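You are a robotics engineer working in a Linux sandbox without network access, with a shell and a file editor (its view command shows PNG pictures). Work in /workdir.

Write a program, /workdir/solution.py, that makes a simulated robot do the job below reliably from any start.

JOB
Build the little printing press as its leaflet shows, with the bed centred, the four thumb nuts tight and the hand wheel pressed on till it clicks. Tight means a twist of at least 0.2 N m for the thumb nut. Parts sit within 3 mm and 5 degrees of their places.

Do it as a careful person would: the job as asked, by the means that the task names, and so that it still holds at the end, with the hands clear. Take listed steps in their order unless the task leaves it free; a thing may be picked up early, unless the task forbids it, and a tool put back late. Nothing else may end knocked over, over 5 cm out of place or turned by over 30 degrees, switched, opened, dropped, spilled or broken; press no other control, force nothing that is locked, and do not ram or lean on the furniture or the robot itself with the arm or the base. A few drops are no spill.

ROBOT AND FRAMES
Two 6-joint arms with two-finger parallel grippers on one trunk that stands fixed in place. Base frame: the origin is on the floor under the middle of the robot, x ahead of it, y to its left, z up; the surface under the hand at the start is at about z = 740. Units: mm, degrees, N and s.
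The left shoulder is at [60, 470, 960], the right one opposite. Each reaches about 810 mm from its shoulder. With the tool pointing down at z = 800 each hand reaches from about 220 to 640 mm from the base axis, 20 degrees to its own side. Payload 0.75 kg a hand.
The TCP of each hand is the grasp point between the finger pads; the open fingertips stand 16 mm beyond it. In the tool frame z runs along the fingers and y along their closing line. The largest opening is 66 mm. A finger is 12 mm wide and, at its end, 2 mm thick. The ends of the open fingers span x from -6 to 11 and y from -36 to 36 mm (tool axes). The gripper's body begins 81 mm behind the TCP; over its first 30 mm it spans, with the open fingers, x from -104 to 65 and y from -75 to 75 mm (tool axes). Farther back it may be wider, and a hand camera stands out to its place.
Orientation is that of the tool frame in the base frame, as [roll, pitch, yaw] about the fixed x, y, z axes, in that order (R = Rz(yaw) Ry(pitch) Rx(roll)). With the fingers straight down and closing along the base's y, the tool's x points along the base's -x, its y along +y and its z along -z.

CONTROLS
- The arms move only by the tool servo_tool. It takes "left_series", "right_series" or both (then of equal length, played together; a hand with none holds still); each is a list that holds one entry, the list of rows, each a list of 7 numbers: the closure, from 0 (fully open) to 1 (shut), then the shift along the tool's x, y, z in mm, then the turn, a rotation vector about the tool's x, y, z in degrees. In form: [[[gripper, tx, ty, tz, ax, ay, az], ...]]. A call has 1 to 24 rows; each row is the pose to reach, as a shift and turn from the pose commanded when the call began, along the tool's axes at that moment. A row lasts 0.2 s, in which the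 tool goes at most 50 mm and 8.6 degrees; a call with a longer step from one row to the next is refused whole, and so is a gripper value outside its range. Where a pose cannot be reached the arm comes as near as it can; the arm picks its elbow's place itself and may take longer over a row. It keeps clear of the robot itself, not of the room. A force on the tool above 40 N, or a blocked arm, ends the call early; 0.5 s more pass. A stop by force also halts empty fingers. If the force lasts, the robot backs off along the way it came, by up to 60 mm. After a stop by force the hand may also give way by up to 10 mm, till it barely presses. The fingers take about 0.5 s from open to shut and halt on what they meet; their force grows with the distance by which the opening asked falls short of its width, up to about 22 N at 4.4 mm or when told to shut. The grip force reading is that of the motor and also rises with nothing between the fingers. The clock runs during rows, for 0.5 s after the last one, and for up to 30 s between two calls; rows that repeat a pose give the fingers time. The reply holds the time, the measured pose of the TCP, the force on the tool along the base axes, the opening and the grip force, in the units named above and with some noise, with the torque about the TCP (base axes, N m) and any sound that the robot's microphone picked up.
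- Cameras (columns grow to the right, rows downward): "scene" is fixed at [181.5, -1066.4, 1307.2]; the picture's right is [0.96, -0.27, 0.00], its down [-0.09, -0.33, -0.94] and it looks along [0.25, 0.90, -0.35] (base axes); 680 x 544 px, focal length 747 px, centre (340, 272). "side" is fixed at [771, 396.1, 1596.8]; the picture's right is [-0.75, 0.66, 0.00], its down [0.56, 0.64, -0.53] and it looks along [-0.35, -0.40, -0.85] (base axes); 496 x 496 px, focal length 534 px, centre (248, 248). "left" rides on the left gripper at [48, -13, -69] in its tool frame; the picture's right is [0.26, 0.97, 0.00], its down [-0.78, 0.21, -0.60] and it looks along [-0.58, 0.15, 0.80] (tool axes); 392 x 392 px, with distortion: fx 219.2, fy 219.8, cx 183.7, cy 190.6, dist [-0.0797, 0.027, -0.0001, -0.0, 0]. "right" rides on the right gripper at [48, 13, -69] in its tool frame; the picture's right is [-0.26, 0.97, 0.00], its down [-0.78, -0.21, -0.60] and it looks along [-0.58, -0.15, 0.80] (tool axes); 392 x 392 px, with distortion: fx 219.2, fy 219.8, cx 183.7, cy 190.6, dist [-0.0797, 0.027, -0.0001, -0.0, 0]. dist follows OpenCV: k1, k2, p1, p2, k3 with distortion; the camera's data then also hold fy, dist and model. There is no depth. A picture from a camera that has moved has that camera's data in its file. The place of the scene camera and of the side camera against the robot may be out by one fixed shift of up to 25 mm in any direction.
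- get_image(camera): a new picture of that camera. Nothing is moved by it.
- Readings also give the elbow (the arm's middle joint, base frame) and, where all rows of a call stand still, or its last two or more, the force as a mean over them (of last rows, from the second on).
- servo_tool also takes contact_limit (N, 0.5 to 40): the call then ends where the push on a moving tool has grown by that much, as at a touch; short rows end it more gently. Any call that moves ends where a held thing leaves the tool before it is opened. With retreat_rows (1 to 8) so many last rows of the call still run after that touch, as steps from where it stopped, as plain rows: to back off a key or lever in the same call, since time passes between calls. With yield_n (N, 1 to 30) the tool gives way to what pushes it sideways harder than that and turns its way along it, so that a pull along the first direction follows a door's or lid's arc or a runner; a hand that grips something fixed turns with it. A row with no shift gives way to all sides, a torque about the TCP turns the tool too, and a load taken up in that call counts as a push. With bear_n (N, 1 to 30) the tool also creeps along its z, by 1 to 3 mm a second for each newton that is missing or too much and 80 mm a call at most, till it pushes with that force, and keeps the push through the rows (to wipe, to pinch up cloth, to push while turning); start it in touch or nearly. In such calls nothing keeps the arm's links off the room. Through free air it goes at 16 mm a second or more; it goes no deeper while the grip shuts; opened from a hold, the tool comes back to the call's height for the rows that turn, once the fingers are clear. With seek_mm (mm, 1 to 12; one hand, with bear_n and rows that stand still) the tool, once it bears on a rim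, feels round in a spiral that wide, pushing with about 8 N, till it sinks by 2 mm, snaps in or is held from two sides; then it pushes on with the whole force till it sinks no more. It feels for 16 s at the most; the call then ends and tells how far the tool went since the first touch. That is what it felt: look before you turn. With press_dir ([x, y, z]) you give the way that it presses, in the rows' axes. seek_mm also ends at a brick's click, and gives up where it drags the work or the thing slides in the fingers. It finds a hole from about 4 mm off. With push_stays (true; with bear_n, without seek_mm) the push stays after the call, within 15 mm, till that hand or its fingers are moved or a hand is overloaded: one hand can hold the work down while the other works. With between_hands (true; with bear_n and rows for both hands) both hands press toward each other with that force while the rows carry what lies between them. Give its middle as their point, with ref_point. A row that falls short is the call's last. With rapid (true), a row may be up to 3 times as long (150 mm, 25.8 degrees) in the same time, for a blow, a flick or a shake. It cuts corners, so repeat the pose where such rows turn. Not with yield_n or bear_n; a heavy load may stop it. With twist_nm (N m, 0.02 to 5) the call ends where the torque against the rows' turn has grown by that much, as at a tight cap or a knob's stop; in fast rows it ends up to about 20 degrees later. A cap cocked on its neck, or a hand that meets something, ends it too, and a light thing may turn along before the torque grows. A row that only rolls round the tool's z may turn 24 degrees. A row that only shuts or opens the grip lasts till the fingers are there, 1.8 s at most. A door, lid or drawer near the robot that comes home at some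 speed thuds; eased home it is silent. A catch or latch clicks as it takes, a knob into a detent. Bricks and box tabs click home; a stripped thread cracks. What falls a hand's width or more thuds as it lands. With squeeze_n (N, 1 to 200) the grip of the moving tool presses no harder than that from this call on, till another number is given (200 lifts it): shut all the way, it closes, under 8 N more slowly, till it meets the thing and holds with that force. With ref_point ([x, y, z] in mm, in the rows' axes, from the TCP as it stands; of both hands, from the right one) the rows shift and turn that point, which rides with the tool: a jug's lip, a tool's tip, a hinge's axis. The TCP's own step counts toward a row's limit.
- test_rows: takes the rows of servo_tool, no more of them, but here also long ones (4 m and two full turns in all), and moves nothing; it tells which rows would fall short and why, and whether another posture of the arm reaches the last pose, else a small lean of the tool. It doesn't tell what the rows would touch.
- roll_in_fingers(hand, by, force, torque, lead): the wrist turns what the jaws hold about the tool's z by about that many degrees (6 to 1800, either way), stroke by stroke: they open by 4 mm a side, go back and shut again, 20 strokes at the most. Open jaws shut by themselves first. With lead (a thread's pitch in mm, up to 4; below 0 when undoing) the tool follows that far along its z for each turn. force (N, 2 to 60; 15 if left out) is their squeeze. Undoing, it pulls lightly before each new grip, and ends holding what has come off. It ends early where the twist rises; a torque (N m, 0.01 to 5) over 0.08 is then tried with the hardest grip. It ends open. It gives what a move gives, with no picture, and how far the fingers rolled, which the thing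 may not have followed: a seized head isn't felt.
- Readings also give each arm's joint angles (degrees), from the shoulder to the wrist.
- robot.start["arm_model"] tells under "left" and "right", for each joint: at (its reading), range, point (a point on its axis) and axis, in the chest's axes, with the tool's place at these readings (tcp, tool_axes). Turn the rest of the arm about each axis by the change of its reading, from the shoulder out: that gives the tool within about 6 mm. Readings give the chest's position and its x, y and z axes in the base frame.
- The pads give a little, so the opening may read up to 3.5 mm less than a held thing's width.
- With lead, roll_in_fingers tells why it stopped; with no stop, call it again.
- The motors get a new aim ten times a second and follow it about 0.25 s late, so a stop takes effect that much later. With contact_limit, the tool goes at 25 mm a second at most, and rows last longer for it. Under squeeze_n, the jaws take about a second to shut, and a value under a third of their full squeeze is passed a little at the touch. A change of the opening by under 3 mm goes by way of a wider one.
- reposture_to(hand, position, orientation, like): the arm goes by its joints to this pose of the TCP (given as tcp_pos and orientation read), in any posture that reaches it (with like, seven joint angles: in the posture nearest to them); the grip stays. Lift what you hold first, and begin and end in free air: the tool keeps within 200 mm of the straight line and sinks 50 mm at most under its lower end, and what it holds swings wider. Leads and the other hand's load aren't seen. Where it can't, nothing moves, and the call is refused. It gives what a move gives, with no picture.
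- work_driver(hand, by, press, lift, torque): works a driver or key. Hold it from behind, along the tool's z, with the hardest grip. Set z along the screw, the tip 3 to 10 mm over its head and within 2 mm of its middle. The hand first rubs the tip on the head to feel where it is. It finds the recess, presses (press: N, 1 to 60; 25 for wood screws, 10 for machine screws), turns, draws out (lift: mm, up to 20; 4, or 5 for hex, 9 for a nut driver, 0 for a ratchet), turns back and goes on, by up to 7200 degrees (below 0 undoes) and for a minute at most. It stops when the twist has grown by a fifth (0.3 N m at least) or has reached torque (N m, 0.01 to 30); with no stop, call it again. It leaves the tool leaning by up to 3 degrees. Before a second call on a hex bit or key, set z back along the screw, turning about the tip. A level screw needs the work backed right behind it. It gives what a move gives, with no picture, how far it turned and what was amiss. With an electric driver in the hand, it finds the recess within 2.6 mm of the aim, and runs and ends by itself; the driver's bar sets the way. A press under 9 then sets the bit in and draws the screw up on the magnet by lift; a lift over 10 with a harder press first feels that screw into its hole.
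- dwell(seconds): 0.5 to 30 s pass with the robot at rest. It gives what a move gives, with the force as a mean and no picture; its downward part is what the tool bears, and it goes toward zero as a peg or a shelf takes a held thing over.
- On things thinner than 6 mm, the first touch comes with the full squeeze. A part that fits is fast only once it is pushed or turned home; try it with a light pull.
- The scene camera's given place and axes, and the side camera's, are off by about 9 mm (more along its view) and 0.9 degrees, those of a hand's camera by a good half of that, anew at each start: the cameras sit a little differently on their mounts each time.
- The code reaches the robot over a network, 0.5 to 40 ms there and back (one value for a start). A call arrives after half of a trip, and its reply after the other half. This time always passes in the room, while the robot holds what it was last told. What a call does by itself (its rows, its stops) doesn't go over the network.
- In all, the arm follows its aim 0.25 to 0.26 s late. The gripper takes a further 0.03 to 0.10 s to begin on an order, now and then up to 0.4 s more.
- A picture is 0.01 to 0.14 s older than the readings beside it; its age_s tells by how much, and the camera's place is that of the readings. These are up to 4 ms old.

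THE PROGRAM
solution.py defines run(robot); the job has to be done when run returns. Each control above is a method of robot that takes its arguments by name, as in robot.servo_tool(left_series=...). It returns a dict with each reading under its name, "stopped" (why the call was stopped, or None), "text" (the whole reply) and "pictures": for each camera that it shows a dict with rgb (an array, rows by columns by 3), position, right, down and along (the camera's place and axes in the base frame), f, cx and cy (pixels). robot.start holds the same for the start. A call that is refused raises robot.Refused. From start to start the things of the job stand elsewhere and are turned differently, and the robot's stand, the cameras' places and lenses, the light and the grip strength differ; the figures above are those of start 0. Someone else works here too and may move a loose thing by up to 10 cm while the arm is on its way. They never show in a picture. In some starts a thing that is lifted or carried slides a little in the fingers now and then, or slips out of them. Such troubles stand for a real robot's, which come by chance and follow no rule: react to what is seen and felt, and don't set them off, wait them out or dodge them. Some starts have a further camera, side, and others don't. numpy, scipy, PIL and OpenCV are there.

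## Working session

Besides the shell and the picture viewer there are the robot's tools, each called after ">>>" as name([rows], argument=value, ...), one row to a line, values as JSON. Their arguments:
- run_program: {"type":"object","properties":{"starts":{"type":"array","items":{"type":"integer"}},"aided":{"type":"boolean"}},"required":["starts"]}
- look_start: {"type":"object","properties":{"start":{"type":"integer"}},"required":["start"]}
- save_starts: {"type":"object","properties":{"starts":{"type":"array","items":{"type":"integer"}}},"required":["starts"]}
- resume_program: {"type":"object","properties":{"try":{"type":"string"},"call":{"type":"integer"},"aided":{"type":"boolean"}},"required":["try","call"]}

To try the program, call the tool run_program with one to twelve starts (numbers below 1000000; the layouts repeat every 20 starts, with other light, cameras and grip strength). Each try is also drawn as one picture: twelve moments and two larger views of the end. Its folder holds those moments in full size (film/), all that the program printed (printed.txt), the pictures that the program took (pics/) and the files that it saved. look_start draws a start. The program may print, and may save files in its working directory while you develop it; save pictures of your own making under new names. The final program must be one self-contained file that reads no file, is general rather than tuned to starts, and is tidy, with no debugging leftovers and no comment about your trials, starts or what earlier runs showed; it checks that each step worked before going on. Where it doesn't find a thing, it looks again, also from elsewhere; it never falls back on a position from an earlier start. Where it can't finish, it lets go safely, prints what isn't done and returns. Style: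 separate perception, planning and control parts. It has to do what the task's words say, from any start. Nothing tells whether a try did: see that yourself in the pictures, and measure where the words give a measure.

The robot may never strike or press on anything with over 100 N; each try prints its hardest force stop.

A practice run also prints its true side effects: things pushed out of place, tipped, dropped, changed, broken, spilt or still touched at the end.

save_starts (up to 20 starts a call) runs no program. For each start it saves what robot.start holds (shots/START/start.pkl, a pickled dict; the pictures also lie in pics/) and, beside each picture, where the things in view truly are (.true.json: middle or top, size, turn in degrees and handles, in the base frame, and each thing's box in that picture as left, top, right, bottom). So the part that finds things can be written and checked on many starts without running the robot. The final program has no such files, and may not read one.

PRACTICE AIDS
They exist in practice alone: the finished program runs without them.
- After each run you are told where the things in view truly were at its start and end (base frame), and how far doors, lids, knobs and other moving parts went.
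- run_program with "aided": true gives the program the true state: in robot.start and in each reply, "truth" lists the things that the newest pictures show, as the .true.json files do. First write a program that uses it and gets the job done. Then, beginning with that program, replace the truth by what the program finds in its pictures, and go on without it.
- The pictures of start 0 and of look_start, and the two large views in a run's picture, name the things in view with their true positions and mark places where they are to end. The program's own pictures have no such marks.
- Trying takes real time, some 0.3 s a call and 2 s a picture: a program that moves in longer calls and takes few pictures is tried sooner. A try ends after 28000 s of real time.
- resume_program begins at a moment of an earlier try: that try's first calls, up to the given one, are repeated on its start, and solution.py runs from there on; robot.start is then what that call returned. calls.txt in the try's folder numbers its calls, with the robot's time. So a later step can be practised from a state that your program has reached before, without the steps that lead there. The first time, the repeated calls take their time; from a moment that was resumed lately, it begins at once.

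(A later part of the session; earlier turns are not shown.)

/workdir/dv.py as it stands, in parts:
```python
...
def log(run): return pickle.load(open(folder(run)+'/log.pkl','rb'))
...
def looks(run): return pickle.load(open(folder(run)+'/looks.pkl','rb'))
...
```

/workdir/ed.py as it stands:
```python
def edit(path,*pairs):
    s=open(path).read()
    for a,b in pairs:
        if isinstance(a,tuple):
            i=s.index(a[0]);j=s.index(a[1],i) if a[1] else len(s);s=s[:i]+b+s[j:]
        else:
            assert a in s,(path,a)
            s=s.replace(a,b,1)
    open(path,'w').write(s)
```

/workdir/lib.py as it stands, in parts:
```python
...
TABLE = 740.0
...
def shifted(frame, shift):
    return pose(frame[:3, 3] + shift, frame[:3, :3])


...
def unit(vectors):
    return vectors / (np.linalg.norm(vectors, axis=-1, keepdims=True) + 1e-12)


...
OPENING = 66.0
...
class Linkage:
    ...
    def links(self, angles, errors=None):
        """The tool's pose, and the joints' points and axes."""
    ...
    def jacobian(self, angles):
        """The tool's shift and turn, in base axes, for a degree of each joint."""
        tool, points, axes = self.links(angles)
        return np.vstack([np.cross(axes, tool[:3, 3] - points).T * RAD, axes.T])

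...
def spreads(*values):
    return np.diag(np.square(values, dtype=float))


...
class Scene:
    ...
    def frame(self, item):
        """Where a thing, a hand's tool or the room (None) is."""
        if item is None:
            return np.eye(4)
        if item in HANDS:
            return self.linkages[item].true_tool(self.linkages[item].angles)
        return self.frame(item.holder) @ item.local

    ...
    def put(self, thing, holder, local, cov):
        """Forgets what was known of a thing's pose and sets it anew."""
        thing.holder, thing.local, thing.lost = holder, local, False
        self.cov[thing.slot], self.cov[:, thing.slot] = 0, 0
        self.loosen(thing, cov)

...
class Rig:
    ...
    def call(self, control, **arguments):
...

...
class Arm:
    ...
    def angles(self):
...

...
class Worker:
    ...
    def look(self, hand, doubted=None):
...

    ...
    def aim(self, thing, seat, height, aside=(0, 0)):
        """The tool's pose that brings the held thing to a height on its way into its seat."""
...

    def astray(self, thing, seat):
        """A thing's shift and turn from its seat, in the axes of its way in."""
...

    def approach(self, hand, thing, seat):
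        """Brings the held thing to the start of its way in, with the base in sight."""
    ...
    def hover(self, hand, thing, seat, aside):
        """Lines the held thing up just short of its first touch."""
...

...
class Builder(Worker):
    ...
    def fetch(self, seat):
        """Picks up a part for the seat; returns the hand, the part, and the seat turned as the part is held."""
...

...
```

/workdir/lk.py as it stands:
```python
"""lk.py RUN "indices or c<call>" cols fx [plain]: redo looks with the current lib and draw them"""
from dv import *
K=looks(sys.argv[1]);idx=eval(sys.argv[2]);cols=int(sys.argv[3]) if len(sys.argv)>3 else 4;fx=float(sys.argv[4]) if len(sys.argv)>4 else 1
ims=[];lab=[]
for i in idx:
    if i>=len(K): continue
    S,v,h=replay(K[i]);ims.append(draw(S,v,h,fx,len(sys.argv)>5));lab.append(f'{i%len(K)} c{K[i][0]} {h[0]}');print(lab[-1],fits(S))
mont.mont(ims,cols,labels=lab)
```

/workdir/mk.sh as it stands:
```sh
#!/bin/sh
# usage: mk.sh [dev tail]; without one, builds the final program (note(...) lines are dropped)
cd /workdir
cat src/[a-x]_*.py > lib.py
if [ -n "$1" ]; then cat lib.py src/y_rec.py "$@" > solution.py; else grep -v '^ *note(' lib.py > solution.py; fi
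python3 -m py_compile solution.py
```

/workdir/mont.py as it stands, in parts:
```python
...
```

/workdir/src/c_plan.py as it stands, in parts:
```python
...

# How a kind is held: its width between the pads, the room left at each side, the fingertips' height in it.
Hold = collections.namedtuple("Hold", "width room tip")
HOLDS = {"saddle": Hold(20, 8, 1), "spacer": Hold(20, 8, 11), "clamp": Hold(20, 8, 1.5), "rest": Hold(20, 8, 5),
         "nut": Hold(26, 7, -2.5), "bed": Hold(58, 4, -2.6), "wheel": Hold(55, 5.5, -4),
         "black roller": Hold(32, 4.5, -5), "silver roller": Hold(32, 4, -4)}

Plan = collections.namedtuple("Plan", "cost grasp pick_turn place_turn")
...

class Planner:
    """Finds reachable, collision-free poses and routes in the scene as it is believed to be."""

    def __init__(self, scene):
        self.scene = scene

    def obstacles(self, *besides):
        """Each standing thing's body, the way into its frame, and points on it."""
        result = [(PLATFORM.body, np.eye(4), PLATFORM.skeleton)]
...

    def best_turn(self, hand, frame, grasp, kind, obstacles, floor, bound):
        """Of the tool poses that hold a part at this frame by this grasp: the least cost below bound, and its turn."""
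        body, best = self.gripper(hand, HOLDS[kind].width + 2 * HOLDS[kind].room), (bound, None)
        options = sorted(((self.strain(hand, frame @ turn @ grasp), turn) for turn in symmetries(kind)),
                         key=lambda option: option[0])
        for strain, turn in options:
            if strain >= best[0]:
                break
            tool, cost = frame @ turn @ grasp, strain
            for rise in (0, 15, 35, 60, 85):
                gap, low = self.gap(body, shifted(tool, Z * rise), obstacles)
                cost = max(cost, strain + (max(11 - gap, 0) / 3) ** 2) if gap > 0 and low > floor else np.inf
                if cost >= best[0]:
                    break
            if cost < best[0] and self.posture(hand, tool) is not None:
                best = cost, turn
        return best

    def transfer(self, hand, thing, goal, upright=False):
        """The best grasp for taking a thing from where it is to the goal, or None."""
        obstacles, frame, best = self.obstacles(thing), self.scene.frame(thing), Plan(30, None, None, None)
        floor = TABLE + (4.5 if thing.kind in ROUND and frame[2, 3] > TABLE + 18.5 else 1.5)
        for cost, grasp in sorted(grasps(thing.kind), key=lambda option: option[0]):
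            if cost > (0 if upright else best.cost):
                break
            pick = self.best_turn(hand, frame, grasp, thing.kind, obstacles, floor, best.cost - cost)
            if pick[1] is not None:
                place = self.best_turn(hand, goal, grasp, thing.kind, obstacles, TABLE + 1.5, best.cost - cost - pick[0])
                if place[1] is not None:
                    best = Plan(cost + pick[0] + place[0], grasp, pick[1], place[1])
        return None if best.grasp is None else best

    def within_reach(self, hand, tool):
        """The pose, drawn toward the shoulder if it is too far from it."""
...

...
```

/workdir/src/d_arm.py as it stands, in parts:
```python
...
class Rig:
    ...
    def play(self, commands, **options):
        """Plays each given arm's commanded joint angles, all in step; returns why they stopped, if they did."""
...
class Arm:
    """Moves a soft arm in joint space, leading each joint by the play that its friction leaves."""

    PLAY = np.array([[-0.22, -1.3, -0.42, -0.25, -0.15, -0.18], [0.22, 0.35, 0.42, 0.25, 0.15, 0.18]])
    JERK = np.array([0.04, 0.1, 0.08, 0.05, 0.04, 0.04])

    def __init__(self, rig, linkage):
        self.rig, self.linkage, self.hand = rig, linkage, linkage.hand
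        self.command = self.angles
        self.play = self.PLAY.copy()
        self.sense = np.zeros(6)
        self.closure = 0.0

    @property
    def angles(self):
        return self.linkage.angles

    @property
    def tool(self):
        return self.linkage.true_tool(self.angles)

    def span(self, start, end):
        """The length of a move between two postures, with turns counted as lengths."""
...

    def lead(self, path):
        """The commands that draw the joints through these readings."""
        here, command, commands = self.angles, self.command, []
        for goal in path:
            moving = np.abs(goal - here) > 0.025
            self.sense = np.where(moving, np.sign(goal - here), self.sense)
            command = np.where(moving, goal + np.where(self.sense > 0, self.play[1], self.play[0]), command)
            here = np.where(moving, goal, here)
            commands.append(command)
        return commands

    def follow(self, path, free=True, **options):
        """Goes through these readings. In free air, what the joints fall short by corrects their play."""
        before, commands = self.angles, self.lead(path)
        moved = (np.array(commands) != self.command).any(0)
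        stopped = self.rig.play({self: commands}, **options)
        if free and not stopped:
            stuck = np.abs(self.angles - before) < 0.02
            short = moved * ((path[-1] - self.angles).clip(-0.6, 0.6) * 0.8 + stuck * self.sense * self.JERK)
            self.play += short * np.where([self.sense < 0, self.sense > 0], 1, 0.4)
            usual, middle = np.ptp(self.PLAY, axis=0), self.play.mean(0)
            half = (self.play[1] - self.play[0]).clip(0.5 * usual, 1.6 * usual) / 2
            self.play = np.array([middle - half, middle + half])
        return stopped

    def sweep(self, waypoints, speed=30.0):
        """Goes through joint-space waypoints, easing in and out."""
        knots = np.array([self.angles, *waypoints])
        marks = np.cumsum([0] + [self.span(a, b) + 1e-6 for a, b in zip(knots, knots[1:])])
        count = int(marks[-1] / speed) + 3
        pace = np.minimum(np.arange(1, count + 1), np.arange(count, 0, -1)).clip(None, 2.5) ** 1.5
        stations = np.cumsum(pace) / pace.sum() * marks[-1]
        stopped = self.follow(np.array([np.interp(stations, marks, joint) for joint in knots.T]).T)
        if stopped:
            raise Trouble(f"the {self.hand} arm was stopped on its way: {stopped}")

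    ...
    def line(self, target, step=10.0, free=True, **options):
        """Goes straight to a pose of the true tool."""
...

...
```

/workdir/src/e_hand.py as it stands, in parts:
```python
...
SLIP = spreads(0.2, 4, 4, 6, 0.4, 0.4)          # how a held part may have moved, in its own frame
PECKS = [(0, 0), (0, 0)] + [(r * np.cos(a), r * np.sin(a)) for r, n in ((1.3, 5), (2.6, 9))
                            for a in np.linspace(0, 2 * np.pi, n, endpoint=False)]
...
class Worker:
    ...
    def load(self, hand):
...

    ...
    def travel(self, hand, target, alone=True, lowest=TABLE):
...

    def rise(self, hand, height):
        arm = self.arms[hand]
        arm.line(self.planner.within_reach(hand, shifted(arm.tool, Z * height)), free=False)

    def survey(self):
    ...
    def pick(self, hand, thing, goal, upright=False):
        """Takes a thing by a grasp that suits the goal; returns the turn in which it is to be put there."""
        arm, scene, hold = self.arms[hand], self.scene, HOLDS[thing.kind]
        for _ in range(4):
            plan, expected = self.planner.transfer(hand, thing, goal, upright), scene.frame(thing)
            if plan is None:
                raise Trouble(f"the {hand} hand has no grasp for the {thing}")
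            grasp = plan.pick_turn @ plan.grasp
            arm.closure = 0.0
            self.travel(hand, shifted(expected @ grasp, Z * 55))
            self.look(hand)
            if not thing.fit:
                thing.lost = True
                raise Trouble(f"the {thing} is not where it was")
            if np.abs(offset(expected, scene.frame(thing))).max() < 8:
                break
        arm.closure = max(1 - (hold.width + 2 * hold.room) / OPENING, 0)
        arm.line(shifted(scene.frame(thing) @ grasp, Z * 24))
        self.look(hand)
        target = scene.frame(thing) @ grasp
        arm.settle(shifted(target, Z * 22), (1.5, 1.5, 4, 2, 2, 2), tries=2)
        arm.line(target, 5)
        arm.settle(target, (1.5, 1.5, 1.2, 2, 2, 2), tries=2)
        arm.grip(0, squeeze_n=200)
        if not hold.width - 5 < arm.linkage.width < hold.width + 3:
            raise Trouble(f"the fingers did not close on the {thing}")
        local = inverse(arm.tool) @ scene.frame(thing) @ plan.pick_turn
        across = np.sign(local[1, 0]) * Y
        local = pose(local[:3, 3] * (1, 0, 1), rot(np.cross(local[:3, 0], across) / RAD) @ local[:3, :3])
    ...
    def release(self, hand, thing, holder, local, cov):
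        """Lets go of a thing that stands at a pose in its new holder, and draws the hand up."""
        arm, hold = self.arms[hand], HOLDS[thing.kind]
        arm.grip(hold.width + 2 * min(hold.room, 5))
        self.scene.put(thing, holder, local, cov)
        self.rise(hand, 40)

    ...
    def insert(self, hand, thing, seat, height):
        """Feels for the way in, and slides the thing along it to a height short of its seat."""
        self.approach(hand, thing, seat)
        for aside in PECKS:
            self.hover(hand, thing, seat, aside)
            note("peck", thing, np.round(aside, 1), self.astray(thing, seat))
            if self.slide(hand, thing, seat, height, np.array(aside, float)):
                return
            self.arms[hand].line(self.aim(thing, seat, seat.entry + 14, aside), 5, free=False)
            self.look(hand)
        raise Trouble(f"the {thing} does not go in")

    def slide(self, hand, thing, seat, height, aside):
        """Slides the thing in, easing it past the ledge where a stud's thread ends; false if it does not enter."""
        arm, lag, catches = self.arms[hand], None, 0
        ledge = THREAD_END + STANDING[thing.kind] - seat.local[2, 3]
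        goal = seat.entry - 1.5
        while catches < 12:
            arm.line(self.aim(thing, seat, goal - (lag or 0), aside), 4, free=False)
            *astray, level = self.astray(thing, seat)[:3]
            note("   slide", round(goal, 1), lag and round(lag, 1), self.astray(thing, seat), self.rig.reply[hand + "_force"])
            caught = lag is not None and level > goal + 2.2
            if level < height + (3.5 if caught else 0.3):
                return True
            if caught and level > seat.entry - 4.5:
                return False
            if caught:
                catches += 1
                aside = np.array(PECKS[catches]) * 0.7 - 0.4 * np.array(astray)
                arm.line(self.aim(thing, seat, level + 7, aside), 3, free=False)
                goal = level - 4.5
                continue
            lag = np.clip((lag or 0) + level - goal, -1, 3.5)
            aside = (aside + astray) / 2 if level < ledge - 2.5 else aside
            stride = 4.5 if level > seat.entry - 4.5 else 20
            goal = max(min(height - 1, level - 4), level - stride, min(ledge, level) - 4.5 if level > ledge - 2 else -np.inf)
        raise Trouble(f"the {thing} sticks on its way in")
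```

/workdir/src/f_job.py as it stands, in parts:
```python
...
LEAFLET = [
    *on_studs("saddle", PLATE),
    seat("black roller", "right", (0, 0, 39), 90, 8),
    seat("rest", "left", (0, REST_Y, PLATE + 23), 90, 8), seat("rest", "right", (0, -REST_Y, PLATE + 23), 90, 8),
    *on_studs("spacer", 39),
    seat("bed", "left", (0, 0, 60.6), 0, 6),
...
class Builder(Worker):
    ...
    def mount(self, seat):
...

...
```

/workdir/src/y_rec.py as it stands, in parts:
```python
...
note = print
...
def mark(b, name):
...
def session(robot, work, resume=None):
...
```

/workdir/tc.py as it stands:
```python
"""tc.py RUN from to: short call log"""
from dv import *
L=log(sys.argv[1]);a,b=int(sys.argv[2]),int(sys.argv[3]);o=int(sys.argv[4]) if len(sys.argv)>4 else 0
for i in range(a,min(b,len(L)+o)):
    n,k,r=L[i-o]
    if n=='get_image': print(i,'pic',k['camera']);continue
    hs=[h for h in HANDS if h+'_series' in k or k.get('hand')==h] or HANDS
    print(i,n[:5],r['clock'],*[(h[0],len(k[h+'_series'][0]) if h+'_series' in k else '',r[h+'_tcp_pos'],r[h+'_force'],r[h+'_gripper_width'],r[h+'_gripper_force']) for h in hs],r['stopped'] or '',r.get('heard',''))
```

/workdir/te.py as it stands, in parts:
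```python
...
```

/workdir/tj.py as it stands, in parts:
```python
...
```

```bash
cd /workdir && python3 - <<'E'
from ed import edit
edit('src/d_arm.py',
(("    PLAY = np.array([[-0.22","    @property\n    def angles"),'''    PLAY = np.array([0.2, 0.82, 0.33, 0.18, 0.18, 0.15])         # a command leads its joint by this much either way,
    DRIFT = np.array([0.06, 0.2, 0.33, 0.26, 0.23, 0.21])        # about a bias that changes with the posture
    JERK = np.array([0.04, 0.1, 0.08, 0.05, 0.04, 0.04])

    def __init__(self, rig, linkage):
        self.rig, self.linkage, self.hand = rig, linkage, linkage.hand
        self.command = self.angles
        self.bias, self.doubt = np.array([0, -0.45, 0, 0, 0, 0]), self.DRIFT ** 2
        self.sense = np.zeros(6)
        self.closure = 0.0

'''),
(("    def lead(self, path)","    def sweep("),'''    def lead(self, path):
        """The commands that draw the joints through these readings; a joint is not reversed for a trifle."""
        here, command, commands = self.angles, self.command, []
        for goal in path:
            moving = np.abs(goal - here) > np.where((goal - here) * self.sense < 0, 1.5 * self.JERK, 0.025)
            self.sense = np.where(moving, np.sign(goal - here), self.sense)
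            command = np.where(moving, goal + self.bias + self.sense * self.PLAY, command)
            here = np.where(moving, goal, here)
            commands.append(command)
        return commands

    def follow(self, path, free=True, **options):
        """Goes through these readings. In free air, what the joints fall short by corrects their bias."""
        before, commands = self.angles, self.lead(path)
        moved = (np.array(commands) != self.command).any(0)
        stopped = self.rig.play({self: commands}, **options)
        self.doubt = self.doubt + self.DRIFT ** 2 * min(np.linalg.norm(self.angles - before) / 60 + 0.06, 1)
        if free and not stopped:
            stuck = np.abs(self.angles - before) < 0.05
            short = self.command - self.angles - self.bias - self.sense * self.PLAY + stuck * self.sense * self.JERK
            gain = moved * self.doubt / (self.doubt + 0.15 ** 2)
            self.bias = (self.bias + gain * short.clip(-0.8, 0.8)).clip(-2, 2)
            self.doubt = self.doubt * (1 - gain)
        return stopped

'''))
edit('src/c_plan.py',
('''# How a kind is held: its width between the pads, the room left at each side, the fingertips' height in it.
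Hold = collections.namedtuple("Hold", "width room tip")
HOLDS = {"saddle": Hold(20, 8, 1), "spacer": Hold(20, 8, 11), "clamp": Hold(20, 8, 1.5), "rest": Hold(20, 8, 5),
         "nut": Hold(26, 7, -2.5), "bed": Hold(58, 4, -2.6), "wheel": Hold(55, 5.5, -4),
         "black roller": Hold(32, 4.5, -5), "silver roller": Hold(32, 4, -4)}
''','''# How a kind is held: its width between the pads, the room at each side on taking and on leaving it, and the
# fingertips' height in it.
Hold = collections.namedtuple("Hold", "width room ease tip")
HOLDS = {"saddle": Hold(20, 8, 5, 1), "spacer": Hold(20, 8, 5, 11), "clamp": Hold(20, 8, 5, 1.5),
         "rest": Hold(20, 8, 5, 5), "nut": Hold(26, 7, 5, -2.5), "bed": Hold(58, 4, 1.7, -2.6),
         "wheel": Hold(55, 5.5, 5, -4), "black roller": Hold(32, 5, 4, -5), "silver roller": Hold(32, 5, 3.5, -4)}
'''),
('''class Planner:''','''def exit_way(tool):
    """The way by which open fingers leave a part: upward, but never along their closing line."""
    return unit(Z - tool[2, 1] * tool[:3, 1])


class Planner:'''),
('def best_turn(self, hand, frame, grasp, kind, obstacles, floor, bound):','def best_turn(self, hand, frame, grasp, kind, room, obstacles, floor, bound):'),
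('HOLDS[kind].width + 2 * HOLDS[kind].room), (bound','HOLDS[kind].width + 2 * room), (bound'),
('shifted(tool, Z * rise), obstacles)','shifted(tool, exit_way(tool) * rise), obstacles)'),
('grasp, thing.kind, obstacles, floor, best','grasp, thing.kind, HOLDS[thing.kind].room, obstacles, floor, best'),
('grasp, thing.kind, obstacles, TABLE + 1.5','grasp, thing.kind, HOLDS[thing.kind].ease, obstacles, TABLE + 1.5'))
edit('src/e_hand.py',
('self.travel(hand, shifted(expected @ grasp, Z * 55))','way = exit_way(expected @ grasp)\n            self.travel(hand, shifted(expected @ grasp, way * 55))'),
('shifted(scene.frame(thing) @ grasp, Z * 24)','shifted(scene.frame(thing) @ grasp, way * 26)'),
('shifted(target, Z * 22)','shifted(target, way * 24)'),
('''    def rise(self, hand, height):
        arm = self.arms[hand]
        arm.line(self.planner.within_reach(hand, shifted(arm.tool, Z * height)), free=False)''','''    def rise(self, hand, height):
        arm = self.arms[hand]
        way = Z if self.load(hand) else exit_way(arm.tool)
        arm.line(self.planner.within_reach(hand, shifted(arm.tool, way * height)), free=False)'''),
('hold.width + 2 * min(hold.room, 5)','hold.width + 2 * hold.ease'),
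('''        for aside in PECKS:
''','''        for aside in PECKS:
            aside = (0, 0) if thing.kind in UNGUIDED else aside
'''),
('''                return True
            if caught and level''','''                return thing.kind not in UNGUIDED or np.abs(astray).max() < 1.8
            if caught and level'''),
('aside = (aside + astray) / 2 if level < ledge - 2.5 else aside','aside = aside - 0.6 * np.array(astray) if thing.kind in UNGUIDED else (aside + astray) / 2 if level < ledge - 2.5 else aside'),
('PECKS = [','UNGUIDED = ("black roller", "bed", "silver roller")       # nothing leads these to their places\nPECKS = ['))
edit('src/f_job.py',('PLATE + 23), 90, 8), seat','PLATE + 23), 90, 10), seat'),('PLATE + 23), 90, 8),','PLATE + 23), 90, 10),'))
edit('src/y_rec.py',('''    try:
        work(b)''','''    for a in b.arms.values():
        if not hasattr(a, "bias"): a.bias, a.doubt = a.play.mean(0), a.DRIFT ** 2
    try:
        work(b)'''))
E
cat > t1.py <<'E'
def work(b):
    for s in LEAFLET[7:11]:
        b.mount(s); mark(b, s.kind)
def run(robot):
    session(robot, work, ("019_start43", 442))
E
./mk.sh t1.py
```

```text
(no output)
```

>>> resume_program(try="019_start43", call=442)

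```text
start 43: the program ran to its end; ended at 890 s after 233 calls; force stops 1, the hardest at 40 N; side effects: press over is still touched; picture: runs/020_start43/film.png
truly, at the start (base frame, mm): press base middle [554.0, 59.0, 801.0], turned -79.0 degrees; black saddle block middle [379.0, 181.0, 752.0], turned -81.0 degrees; white spacer block middle [424.0, 236.0, 762.0], turned -92.0 degrees; red clamp block middle [376.0, 316.0, 751.0], turned -93.0 degrees; bed rest middle [403.0, 384.0, 763.0], turned -39.0 degrees; black saddle block middle [376.0, -53.0, 752.0], turned -73.0 degrees; white spacer block middle [436.0, -154.0, 762.0], turned -74.0 degrees; red clamp block middle [452.0, -209.0, 751.0], turned -93.0 degrees; bed rest middle [538.0, -304.0, 763.0], turned -19.0 degrees; black roller middle [614.0, -150.0, 762.0], turned -180.0 degrees; silver roller middle [678.0, -170.0, 762.0], turned 180.0 degrees; press bed middle [643.0, 282.0, 746.0], turned -15.0 degrees; thumb nut middle [556.0, 198.0, 747.0], turned 61.0 degrees; thumb nut middle [531.0, 247.0, 747.0], turned 99.0 degrees; thumb nut middle [564.0, -66.0, 747.0], turned 87.0 degrees; thumb nut middle [528.0, -157.0, 747.0], turned 88.0 degrees
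truly, at the end (base frame, mm): press base middle [323.0, 17.0, 801.0], turned -98.0 degrees; black saddle block middle [332.0, 76.0, 767.0], turned -98.0 degrees; white spacer block middle [332.0, 76.0, 801.0], turned -98.0 degrees; red clamp block middle [376.0, 316.0, 751.0], turned -93.0 degrees; bed rest middle [381.0, 9.0, 778.0], turned 82.0 degrees; black saddle block middle [316.0, -26.0, 767.0], turned -93.0 degrees; white spacer block middle [436.0, -154.0, 762.0], turned -74.0 degrees; red clamp block middle [452.0, -209.0, 751.0], turned -93.0 degrees; bed rest middle [538.0, -304.0, 763.0], turned -19.0 degrees; black roller middle [614.0, -150.0, 762.0], turned 180.0 degrees; silver roller middle [321.0, -3.0, 846.0], turned 169.0 degrees; press bed middle [290.0, 21.0, 768.0], turned 82.0 degrees; thumb nut middle [277.0, 240.0, 747.0], turned 31.0 degrees; thumb nut middle [354.0, 210.0, 747.0], turned 90.0 degrees; thumb nut middle [564.0, -66.0, 747.0], turned 87.0 degrees; thumb nut middle [528.0, -157.0, 747.0], turned 88.0 degrees
 roller [0 0] [-2.1  0.9 19.6  0.4  0.7 -0.1]
   slide 4.5 None [-1.1 -0.1 14.   0.3  0.9  0.2] [-2.0, -4.4, 1.1]
   slide 9.5 3.5 [-0.6  0.1 14.6  0.2  0.6  0.2] [-6.3, -9.5, -1.0]
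peck silver roller [0 0] [-1.2  0.9 18.9  0.2  0.4 -0.4]
   slide 4.5 None [-1.2  0.  11.9  0.5  0.9 -0.2] [3.5, 4.5, 0.1]
   slide 7.4 3.5 [-1.7  2.  14.2  0.3  1.  -0.1] [-9.5, -16.0, -1.7]
peck silver roller [0 0] [-2.4  0.5 19.   0.2  0.6  0.2]
   slide 4.5 None [-1.  -0.5 12.9  0.2  0.8  0. ] [1.8, 3.5, 2.2]
   slide 8.4 3.5 [ 0.3  1.9 12.9  0.2  0.7 -0.2] [-6.9, -12.2, -2.7]
peck silver roller [0 0] [-2.   0.5 19.6  0.4  0.3  0.1]
   slide 4.5 None [-2.1 -0.7 12.3  0.4  1.  -0. ] [2.0, 5.3, 1.0]
   slide 7.8 3.5 [-0.3  1.  12.1  0.2  0.7  0.1] [-0.6, 1.5, -0.6]
peck silver roller [0 0] [-1.8  0.4 15.1  0.3  0.9  0.1]
   slide 4.5 None [-2.2  0.8 13.8  0.4  1.1  0.1] [2.9, 2.7, 1.9]
   slide 9.3 3.5 [ 1.8 -1.   9.7  0.   0.3 -0. ] [6.0, 8.1, -0.8]
   slide 5.2 3.5 [-1.4  0.4 12.4  0.4  1.  -0.1] [-5.9, -11.2, 0.3]
peck silver roller [0 0] [-0.8  0.9 14.9  0.5  0.6 -0.1]
   slide 4.5 None [-3.9  1.  15.6  0.5  1.4 -0.1] [1.5, 3.6, 0.2]
   slide 11.1 3.5 [ 1.4 -0.9 11.7  0.   0.3  0. ] [5.7, 10.5, -1.8]
   slide 7.2 3.5 [ 1.2  0.3 11.8  0.   0.4  0. ] [-6.1, -10.5, -0.9]
peck silver roller [0 0] [-1.8  0.3 18.6  0.3  0.5 -0.1]
   slide 4.5 None [-3.1 -0.4 15.   0.4  1.2  0.1] [1.1, 4.2, 1.4]
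   slide 10.5 3.5 [ 0.9  0.7 13.2  0.1  0.4  0.1] [0.6, 1.8, -1.4]
peck silver roller [0 0] [-1.2  0.  18.1  0.4  0.4  0.1]
   slide 4.5 None [-4.4  0.4 15.6  0.5  1.5  0.1] [1.3, 2.7, 2.4]
   slide 11.1 3.5 [ 0.4 -1.8 11.3  0.1  0.5  0.1] [5.0, 9.1, -2.8]
   slide 6.8 3.5 [-0.6  0.7  9.6  0.4  1.1 -0. ] [2.0, 5.1, -0.4]
peck silver roller [0 0] [-1.2 -0.9 17.4  0.5  0.4 -0.1]
   slide 4.5 None [-2.9  0.6 15.9  0.5  1.1 -0.2] [2.7, 3.9, 1.7]
   slide 11.4 3.5 [ 1.2 -1.1 12.4 -0.1  0.4 -0.1] [0.3, 1.7, -3.3]
   slide 7.9 3.5 [-1.8  0.6 14.7  0.2  1.  -0. ] [-4.6, -8.2, -1.4]
Traceback (most recent call last):
  File "solution.py", line 1724, in session
    work(b)
    ~~~~^^^
  File "solution.py", line 1732, in work
    b.mount(s); mark(b, s.kind)
    ~~~~~~~^^^
  File "solution.py", line 1634, in mount
    self.insert(hand, thing, turned, 4 if seat.kind == "saddle" else 0)
    ~~~~~~~~~~~^^^^^^^^^^^^^^^^^^^^^^^^^^^^^^^^^^^^^^^^^^^^^^^^^^^^^^^^
  File "solution.py", line 1451, in insert
    raise Trouble(f"the {thing} does not go in")
<run_path>.Trouble: the silver roller does not go in
```

```bash
cd /workdir && ls runs/020_start43; head -c 600 runs/020_start43/calls.txt; echo; sed -n '165,175p;440,444p' runs/019_start43/calls.txt | cut -c1-150; echo; sed -n '165,175p;440,444p' runs/020_start43/calls.txt | cut -c1-150; python3 - <<'E'
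import sys;sys.argv=['']
from dv import *
a=log('019_start43')[442][2];b=log('020_start43')[0][2];a=log('019_start43')[441][2]
for r in(a,b): print(r.get('clock'),r.get('right_tcp_pos'),r.get('left_tcp_pos'),r.get('right_gripper_width'))
E
```

```text
calls.txt
film
film.png
log.pkl
looks.pkl
pics
printed.txt
solution.py
state505.pkl
1 2.4 s servo_tool
2 4.6 s servo_tool
3 4.6 s get_image
4 9.1 s servo_tool
5 9.1 s get_image
6 13.2 s servo_tool
7 13.2 s get_image
8 16.4 s servo_tool
9 16.4 s get_image
10 18.8 s servo_tool
11 18.8 s get_image
12 22.1 s servo_tool
13 22.1 s get_image
14 24.9 s servo_tool
15 27.9 s servo_tool
16 27.9 s get_image
17 32.6 s servo_tool
18 32.6 s get_image
19 36.7 s servo_tool
20 36.7 s get_image
21 39.7 s servo_tool
22 39.7 s get_image
23 42.7 s servo_tool
24 42.7 s get_image
25 45.4 s servo_tool
26 45.4 s get_image
27 48.2 s servo_tool
28 52.1 s servo_tool
29 52.1 s get_image
30 56.8 s servo_to
165 286.7 s servo_tool
166 287.7 s servo_tool
167 289.0 s servo_tool
168 289.1 s get_image
169 293.6 s servo_tool
170 296.2 s servo_tool
171 296.2 s get_image
172 298.2 s servo_tool
173 298.2 s get_image
174 300.7 s servo_tool
175 301.4 s servo_tool
440 632.7 s servo_tool
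441 634.3 s servo_tool
442 634.3 s get_image
443 637.9 s servo_tool
444 641.8 s servo_tool

165 287.2 s servo_tool
166 288.9 s servo_tool
167 290.5 s servo_tool
168 290.5 s get_image
169 295.1 s servo_tool
170 297.7 s servo_tool
171 297.7 s get_image
172 299.6 s servo_tool
173 299.7 s get_image
174 302.1 s servo_tool
175 302.9 s servo_tool
440 629.2 s servo_tool
441 630.8 s servo_tool
442 630.8 s get_image
443 634.3 s servo_tool
444 638.1 s servo_tool
634.3 [322.5, -50.4, 857.9] [231.8, 388.7, 977.7] 30.6
630.8 [327.9, -42.6, 900.9] [231.9, 387.4, 976.7] 29.8
```

```bash
cd /workdir && python3 - <<'E'
a=[l.split() for l in open('runs/019_start43/calls.txt')];b=[l.split() for l in open('runs/020_start43/calls.txt')]
p=0
for x,y in zip(a[:442],b):
    d=round(float(y[1])-float(x[1]),1)
    if abs(d-p)>.15: print(x[0],x[1],d,end=' | ');p=d
E
echo; python3 tc.py 019_start43 128 142 | cut -c1-120
```

```text
48 101.0 -0.2 | 62 130.4 0.0 | 73 151.8 -0.2 | 95 182.1 0.3 | 109 211.5 0.5 | 123 237.6 0.7 | 147 263.5 0.4 | 166 287.7 1.2 | 167 289.0 1.5 | 191 319.4 1.8 | 196 326.6 2.0 | 200 338.5 2.3 | 205 348.2 -2.2 | 217 364.6 -2.6 | 253 409.6 -2.8 | 270 424.5 -2.6 | 274 428.1 -2.4 | 307 470.1 -2.6 | 315 478.0 -3.5 | 343 516.8 -3.7 | 348 522.3 -3.5 | 367 548.3 -3.8 | 384 567.5 -4.1 | 399 583.6 -3.9 | 413 599.5 -3.5 | 423 613.2 -3.3 | 435 626.0 -3.1 | 440 632.7 -3.5 | 
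128 servo 245.7 ('l', 10, [334.0, 78.2, 912.3], [-6.1, 11.9, -1.8], 19.3, 33.7)  
129 pic left
130 servo 247.6 ('l', 2, [333.4, 75.2, 901.5], [1.3, -1.6, 4.3], 19.3, 33.0)  
131 pic left
132 servo 249.5 ('l', 3, [333.0, 75.8, 894.1], [1.3, -2.7, 5.0], 19.3, 33.0)  
133 servo 250.3 ('l', 1, [333.6, 75.9, 890.8], [-1.5, 1.7, 3.1], 19.3, 33.1)  
134 servo 251.0 ('l', 1, [333.6, 76.0, 890.7], [0.2, 1.0, 3.3], 19.3, 33.0)  
135 servo 251.7 ('l', 1, [333.6, 76.0, 890.1], [-3.3, 5.6, 2.3], 19.3, 33.3)  
136 servo 252.5 ('l', 1, [334.9, 76.1, 890.2], [5.0, -8.0, -1.9], 19.3, 33.0)  
137 servo 253.2 ('l', 1, [335.4, 74.6, 890.1], [7.0, -11.0, 3.7], 19.3, 33.2)  
138 servo 254.2 ('l', 2, [335.9, 73.7, 889.6], [2.6, -5.3, 13.5], 19.3, 32.9)  
139 servo 255.4 ('l', 3, [334.1, 75.0, 899.6], [1.1, -2.1, -8.0], 19.3, 32.9)  
140 pic left
141 servo 257.1 ('l', 2, [334.6, 75.3, 894.8], [7.8, -11.7, -1.0], 19.3, 33.3)  
```

```bash
cd /workdir; head -16 runs/020_start43/printed.txt | cut -c1-130; python3 - <<'E'
import sys;sys.argv=['']
from dv import *
K=looks('020_start43');print([(i,k[0],k[1][0]) for i,k in enumerate(K)][:30])
E
python3 lk.py 020_start43 "range(8,20)" 4 1 >/dev/null
```

```text
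press bed [642.2 274.6 753.6] [-16.5, 5.3, 11.7]
drawn bed [569.7 297.7 753.6] [15.5, -5.3, -3.8]
peck bed [0 0] [-0.1  0.   9.2 -0.1 -0.  -0.1]
   slide 4.5 None [-1.   0.3  4.4  0.2  0.2 -0.3] [-0.2, 0.9, 2.7]
   slide -0.1 -0.1 [ 1.2 -0.7  0.1  0.2  0.1  0.1] [-6.9, 10.1, 2.6]
seated bed [0. 0. 0. 0. 0. 0.] None
== bed call 505 clock 716.5 real 131
peck silver roller [0 0] [-1.6  1.9 19.9  0.6  1.1  0. ]
   slide 4.5 None [-3.   2.  16.4  0.5  1.3 -0.1] [-2.4, -6.2, 1.4]
   slide 11.9 3.5 [ 1.4  0.6 12.2  0.1  0.4 -0.5] [5.0, 8.3, -1.9]
   slide 7.7 3.5 [ 0.2  0.6 12.7  0.4  0.6 -0.4] [-3.5, -4.5, 0.5]
peck silver roller [0 0] [-1.3  0.1 16.5  0.5  0.6  0.1]
   slide 4.5 None [-2.2  2.9 16.4  0.5  1.1  0. ] [-3.2, -5.7, 0.9]
   slide 11.9 3.5 [-0.4 -1.1 13.8  0.2  0.5  0.1] [4.6, 7.4, -2.8]
   slide 9.3 3.5 [-1.1 -1.4 13.8  0.1  0.7 -0. ] [2.1, 3.9, 0.8]
peck silver roller [0 0] [-1.9  0.6 18.5  0.3  0.8 -0. ]
[(0, 445, 'l'), (1, 447, 'l'), (2, 455, 'l'), (3, 457, 'l'), (4, 462, 'l'), (5, 464, 'l'), (6, 466, 'l'), (7, 470, 'l'), (8, 472, 'l'), (9, 477, 'l'), (10, 479, 'l'), (11, 485, 'l'), (12, 487, 'l'), (13, 489, 'l'), (14, 494, 'l'), (15, 496, 'l'), (16, 498, 'l'), (17, 505, 'l'), (18, 508, 'r'), (19, 510, 'r'), (20, 518, 'r'), (21, 520, 'r'), (22, 522, 'r'), (23, 532, 'r'), (24, 542, 'r'), (25, 552, 'r'), (26, 562, 'r'), (27, 571, 'r'), (28, 581, 'r'), (29, 590, 'r')]
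```

View /workdir/v/a.png

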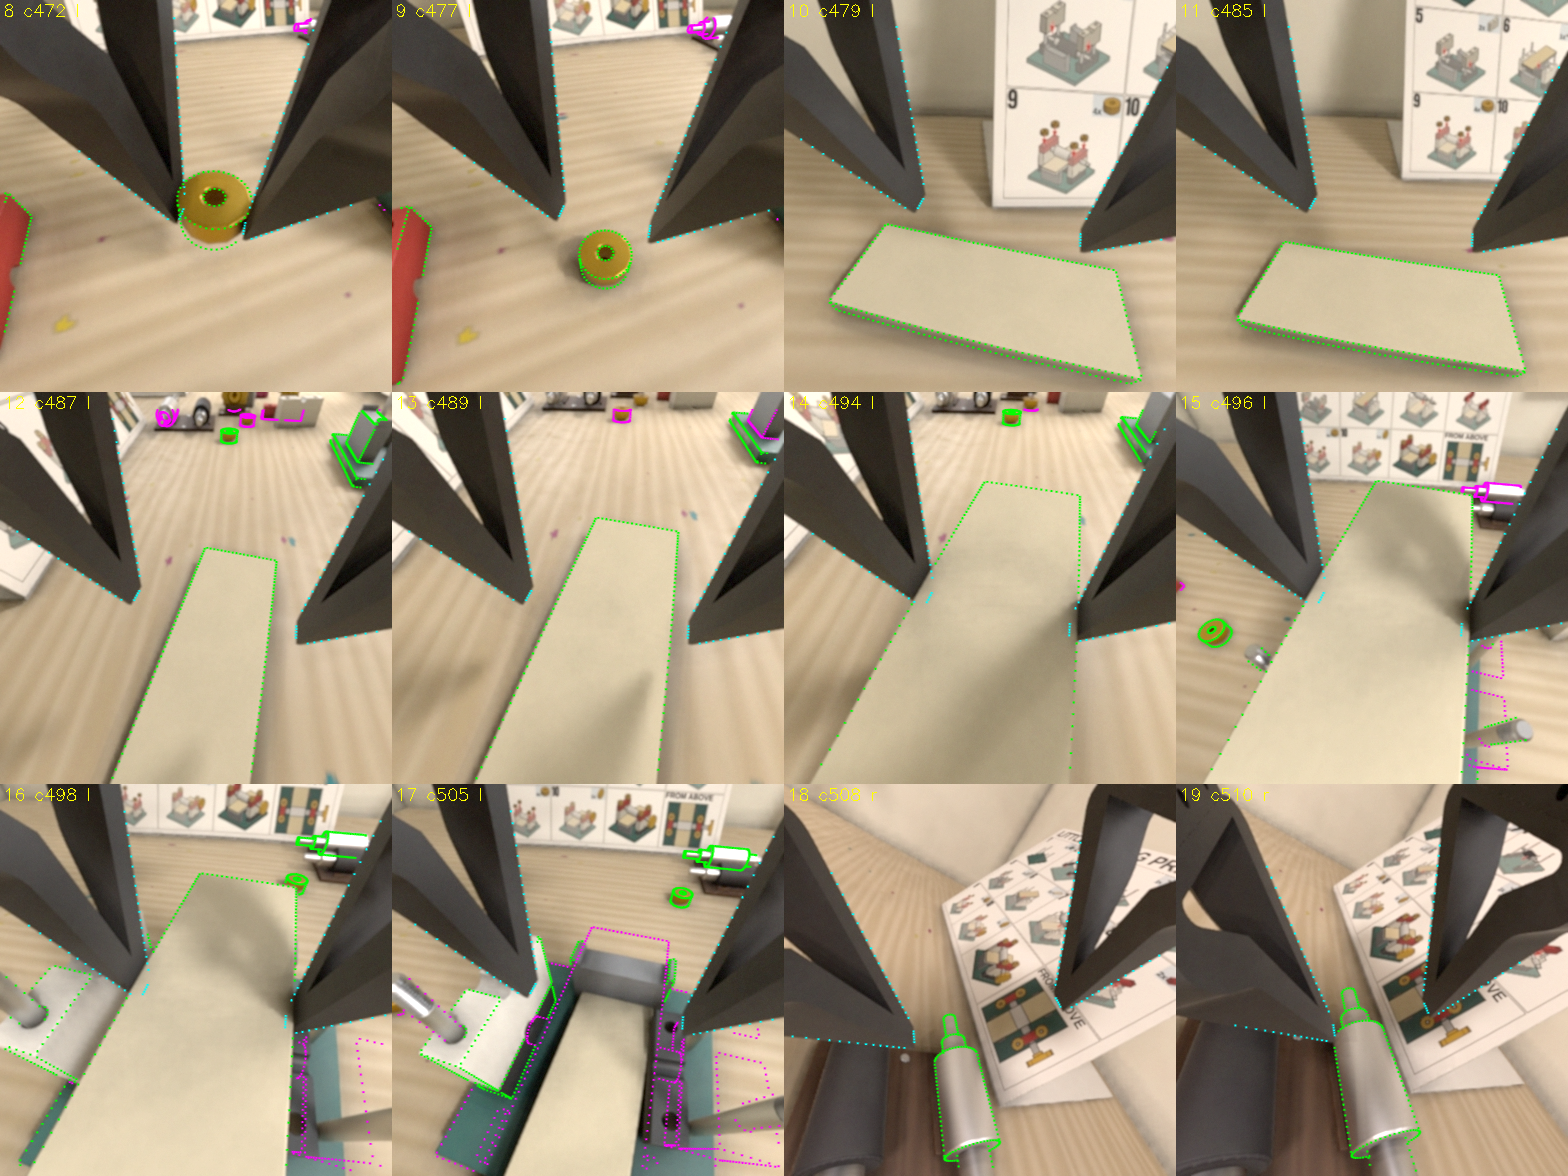

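```bash
cd /workdir && for d in runs/019_* runs/020_*; do echo $d $(ls --time-style=+%T -l $d/state*.pkl $d/log.pkl $d/film.png $d/solution.py $d/calls.txt | awk '{print $6}' | sort | sed -n '1p;$p') $(grep -h '^==' $d/printed.txt | tail -1); done; python3 - <<'E'
import sys;sys.argv=['']
from dv import *
L=log('019_start43')[:443];n=[x[0] for x in L];print(n.count('get_image'),n.count('servo_tool'))
rows=sum(len((k.get('left_series') or k.get('right_series'))[0]) for a,k,r in L if a=='servo_tool');print('rows',rows,'motion s',rows*.2+.5*n.count('servo_tool'))
E
nproc; uptime
```

```text
runs/019_start42 00:00:00 21:45:23 == survey call 26 clock 43.9 real 74
runs/019_start43 00:00:00 22:06:01 == spacer call 442 clock 634.3 real 1157
runs/019_start46 00:00:00 21:51:56 == base call 157 clock 253.1 real 433
runs/019_start50 00:00:00 22:02:32 == spacer call 395 clock 595.8 real 1000
runs/019_start51 00:00:00 21:45:33 == survey call 26 clock 44.2 real 77
runs/020_start43 00:00:00 22:37:54 == bed call 505 clock 716.5 real 131
97 345
rows 1638 motion s 500.1
2
 22:52:06 up  4:39,  0 users,  load average: 0.11, 0.07, 0.06
```

```bash
cd /workdir
cat > t1.py <<'E'
def show(b, hand, nut, seat, tag):
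    r = b.rig.reply
    note(tag, r["clock"], b.astray(nut, seat)[:5], "j6", round(b.arms[hand].angles[5]), r[hand + "_force"], r[hand + "_moment"][2], r[hand + "_gripper_width"], r["stopped"], r.get("heard"))
def work(b):
    b.mount(LEAFLET[9]); mark(b, "clamp")
    for n, seat in enumerate(LEAFLET[11:13]):
        hand, nut, seat = b.fetch(seat); arm = b.arms[hand]
        note("in hand", nut.local[:3, 3])
        b.approach(hand, nut, seat); b.hover(hand, nut, seat, (0, 0)); show(b, hand, nut, seat, "hover")
        for d in (1, 3, 5):
            arm.line(b.aim(nut, seat, seat.entry - d), 3, free=False); show(b, hand, nut, seat, "down")
        b.look(hand)
        if n == 0:
            for k in range(3):
                b.rig.play({arm: [arm.command + np.array([0, 0, 0, 0, 0, 8 * i]) * np.sign(arm.linkage.jacobian(arm.angles)[5, 5]) * -1 for i in range(1, 6)]}); show(b, hand, nut, seat, "turn")
            b.look(hand)
        for k in range(6):
            r = b.rig.call("roll_in_fingers", hand=hand, by=360 if k == 0 else 1800, force=15, torque=0.3, lead=1.25)
            show(b, hand, nut, seat, "roll"); note({k: v for k, v in r.items() if not k.startswith(("left_", "right_", "chest", "text", "pic", "clock", "stopped"))})
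            b.look(hand, {})
            if "twist" in r["text"] and k: break
        note(r["text"][:300])
        b.scene.put(nut, b.base, seat.local, spreads(1, 1, 3, 1, 1, 1))
        arm.command = arm.angles; arm.closure = 1 - arm.linkage.width / OPENING
        b.rise(hand, 45); b.look(hand)
        T = arm.linkage.links(arm.command)[0]
        r = b.rig.call("reposture_to", hand=hand, position=T[:3, 3].tolist(), orientation=Rotation.from_matrix(T[:3, :3]).as_euler("xyz", degrees=True).tolist())
        note("reposture", r["clock"], arm.command - arm.angles, r["text"][:150])
        mark(b, "nut")
def run(robot):
    session(robot, work, ("019_start43", 442))
E
./mk.sh t1.py
```

```text
(no output)
```

>>> resume_program(try="019_start43", call=442)

```text
start 43: the program ran to its end; ended at 976 s after 100 calls; force stops 0; side effects: none; picture: runs/021_start43/film.png
truly, at the start (base frame, mm): press base middle [554.0, 59.0, 801.0], turned -79.0 degrees; black saddle block middle [379.0, 181.0, 752.0], turned -81.0 degrees; white spacer block middle [424.0, 236.0, 762.0], turned -92.0 degrees; red clamp block middle [376.0, 316.0, 751.0], turned -93.0 degrees; bed rest middle [403.0, 384.0, 763.0], turned -39.0 degrees; black saddle block middle [376.0, -53.0, 752.0], turned -73.0 degrees; white spacer block middle [436.0, -154.0, 762.0], turned -74.0 degrees; red clamp block middle [452.0, -209.0, 751.0], turned -93.0 degrees; bed rest middle [538.0, -304.0, 763.0], turned -19.0 degrees; black roller middle [614.0, -150.0, 762.0], turned -180.0 degrees; silver roller middle [678.0, -170.0, 762.0], turned 180.0 degrees; press bed middle [643.0, 282.0, 746.0], turned -15.0 degrees; thumb nut middle [556.0, 198.0, 747.0], turned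 61.0 degrees; thumb nut middle [531.0, 247.0, 747.0], turned 99.0 degrees; thumb nut middle [564.0, -66.0, 747.0], turned 87.0 degrees; thumb nut middle [528.0, -157.0, 747.0], turned 88.0 degrees
truly, at the end (base frame, mm): press base middle [323.0, 19.0, 801.0], turned -97.0 degrees; black saddle block middle [330.0, 78.0, 767.0], turned -97.0 degrees; white spacer block middle [331.0, 78.0, 801.0], turned -97.0 degrees; red clamp block middle [330.0, 78.0, 835.0], turned -97.0 degrees; bed rest middle [380.0, 12.0, 778.0], turned 84.0 degrees; black saddle block middle [317.0, -24.0, 767.0], turned -92.0 degrees; white spacer block middle [436.0, -154.0, 762.0], turned -74.0 degrees; red clamp block middle [452.0, -209.0, 751.0], turned -93.0 degrees; bed rest middle [538.0, -304.0, 763.0], turned -19.0 degrees; black roller middle [614.0, -150.0, 762.0], turned -180.0 degrees; silver roller middle [678.0, -170.0, 762.0], turned 180.0 degrees; press bed middle [643.0, 282.0, 746.0], turned -15.0 degrees; thumb nut middle [302.0, 82.0, 859.0], turned -123.0 degrees; thumb nut middle [358.0, 75.0, 860.0], turned -153.0 degrees; thumb nut middle [564.0, -66.0, 747.0], turned 87.0 degrees; thumb nut middle [528.0, -157.0, 747.0], turned 88.0 degrees
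the grip shut on nothing None
{'stops so far': '1, the hardest at 40 N', 'fingers rolled': 0.0, 'strokes': 0}
roll 819.0 [-0.9  8.7  5.6  1.1 -0.5] j6 -122 [0.8, -1.3, 1.2] -0.01 0.0 the jaws are shut, and hold nothing None
{'stops so far': '1, the hardest at 40 N', 'fingers rolled': 0.0, 'strokes': 0}
roll 821.5 [-1.   8.5  5.4  1.  -0.6] j6 -121 [1.5, -1.8, 1.1] 0.0 0.0 the jaws are shut, and hold nothing None
{'stops so far': '1, the hardest at 40 N', 'fingers rolled': 0.0, 'strokes': 0}
roll 824.0 [-1.2  8.7  5.1  1.  -0.7] j6 -122 [0.8, -0.6, 1.9] 0.01 0.0 the jaws are shut, and hold nothing None
{'stops so far': '1, the hardest at 40 N', 'fingers rolled': 0.0, 'strokes': 0}
clock: 824.0
left_tcp_pos: [388.3, 73.8, 852.2]
left_orientation: [-179.8, -3.0, 6.0]
left_force: [0.8, -0.6, 1.9]
left_mean force: [0.82, -0.64, 1.29]
left_moment: [0.15, 0.01, 0.01]
left_gripper_width: 0.0
left_gripper_force: 6.4
left_joint angles: [51.4, 37.5, 0.0, 74.0, -2.9, 67.0, -121.6]
left_
reposture 827.1 [-0.2 -0.8 -0.9  0.1  0.2 -0.1] clock: 827.1
left_tcp_pos: [388.1, 73.6, 901.0]
left_orientation: [179.8, -3.0, 6.0]
left_force: [-6.9, 8.0, -2.7]
left_moment: [-0.2, -0.28, -0.02]
l
== nut call 513 clock 827.1 real 358
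in hand [-0.5 -0.  12.8]
hover 850.1 [ 0.3 -0.2 20.2  0.2  0.1] j6 50 [1.5, -2.3, 4.1] -0.05 25.6 None None
down 851.1 [-0.7 -0.2 14.8  0.  -0.4] j6 49 [0.8, -2.6, 4.2] -0.01 25.6 None None
down 851.8 [-0.3 -0.5 11.8 -0.3 -0. ] j6 50 [-6.3, 10.4, -2.5] 0.06 25.6 None None
down 852.5 [ 0.4 -0.3 11.2 -0.1 -0. ] j6 50 [-4.9, 9.0, 2.5] 0.04 25.6 None None
roll 882.1 [-0.  -0.9  6.2 -0.4 -3.1] j6 -129 [-3.1, 5.5, -0.6] 0.03 65.7 None None
{'stops so far': '1, the hardest at 40 N', 'fingers rolled': 360.0, 'strokes': 3}
roll 972.1 [ -0.4   1.4 -17.2   1.3   3.4] j6 -140 [-2.3, 3.3, 0.3] 0.01 65.6 the twist at the wrist rose to the torque asked for None
{'stops so far': '1, the hardest at 40 N', 'fingers rolled': 219.0, 'strokes': 4}
clock: 972.1
left_tcp_pos: [306.1, 81.1, 845.8]
left_orientation: [-178.7, -0.2, -19.0]
left_force: [-2.3, 3.3, 0.3]
left_mean force: [-2.31, 3.8, -0.41]
left_moment: [-0.19, -0.08, 0.01]
left_gripper_width: 65.6
left_gripper_force: 0.0
left_joint angles: [58.2, 29.7, 0.0, 89.4, -1.4, 61.6, -140.2]

reposture 975.6 [-0.2 -0.5 -0.9  0.2  0.3 -0.2] clock: 975.6
left_tcp_pos: [308.2, 78.2, 901.3]
left_orientation: [-179.4, -1.4, -19.0]
left_force: [-5.4, 9.4, -2.8]
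left_moment: [-0.28, -0.14, -0.0
== nut call 542 clock 975.6 real 620
```

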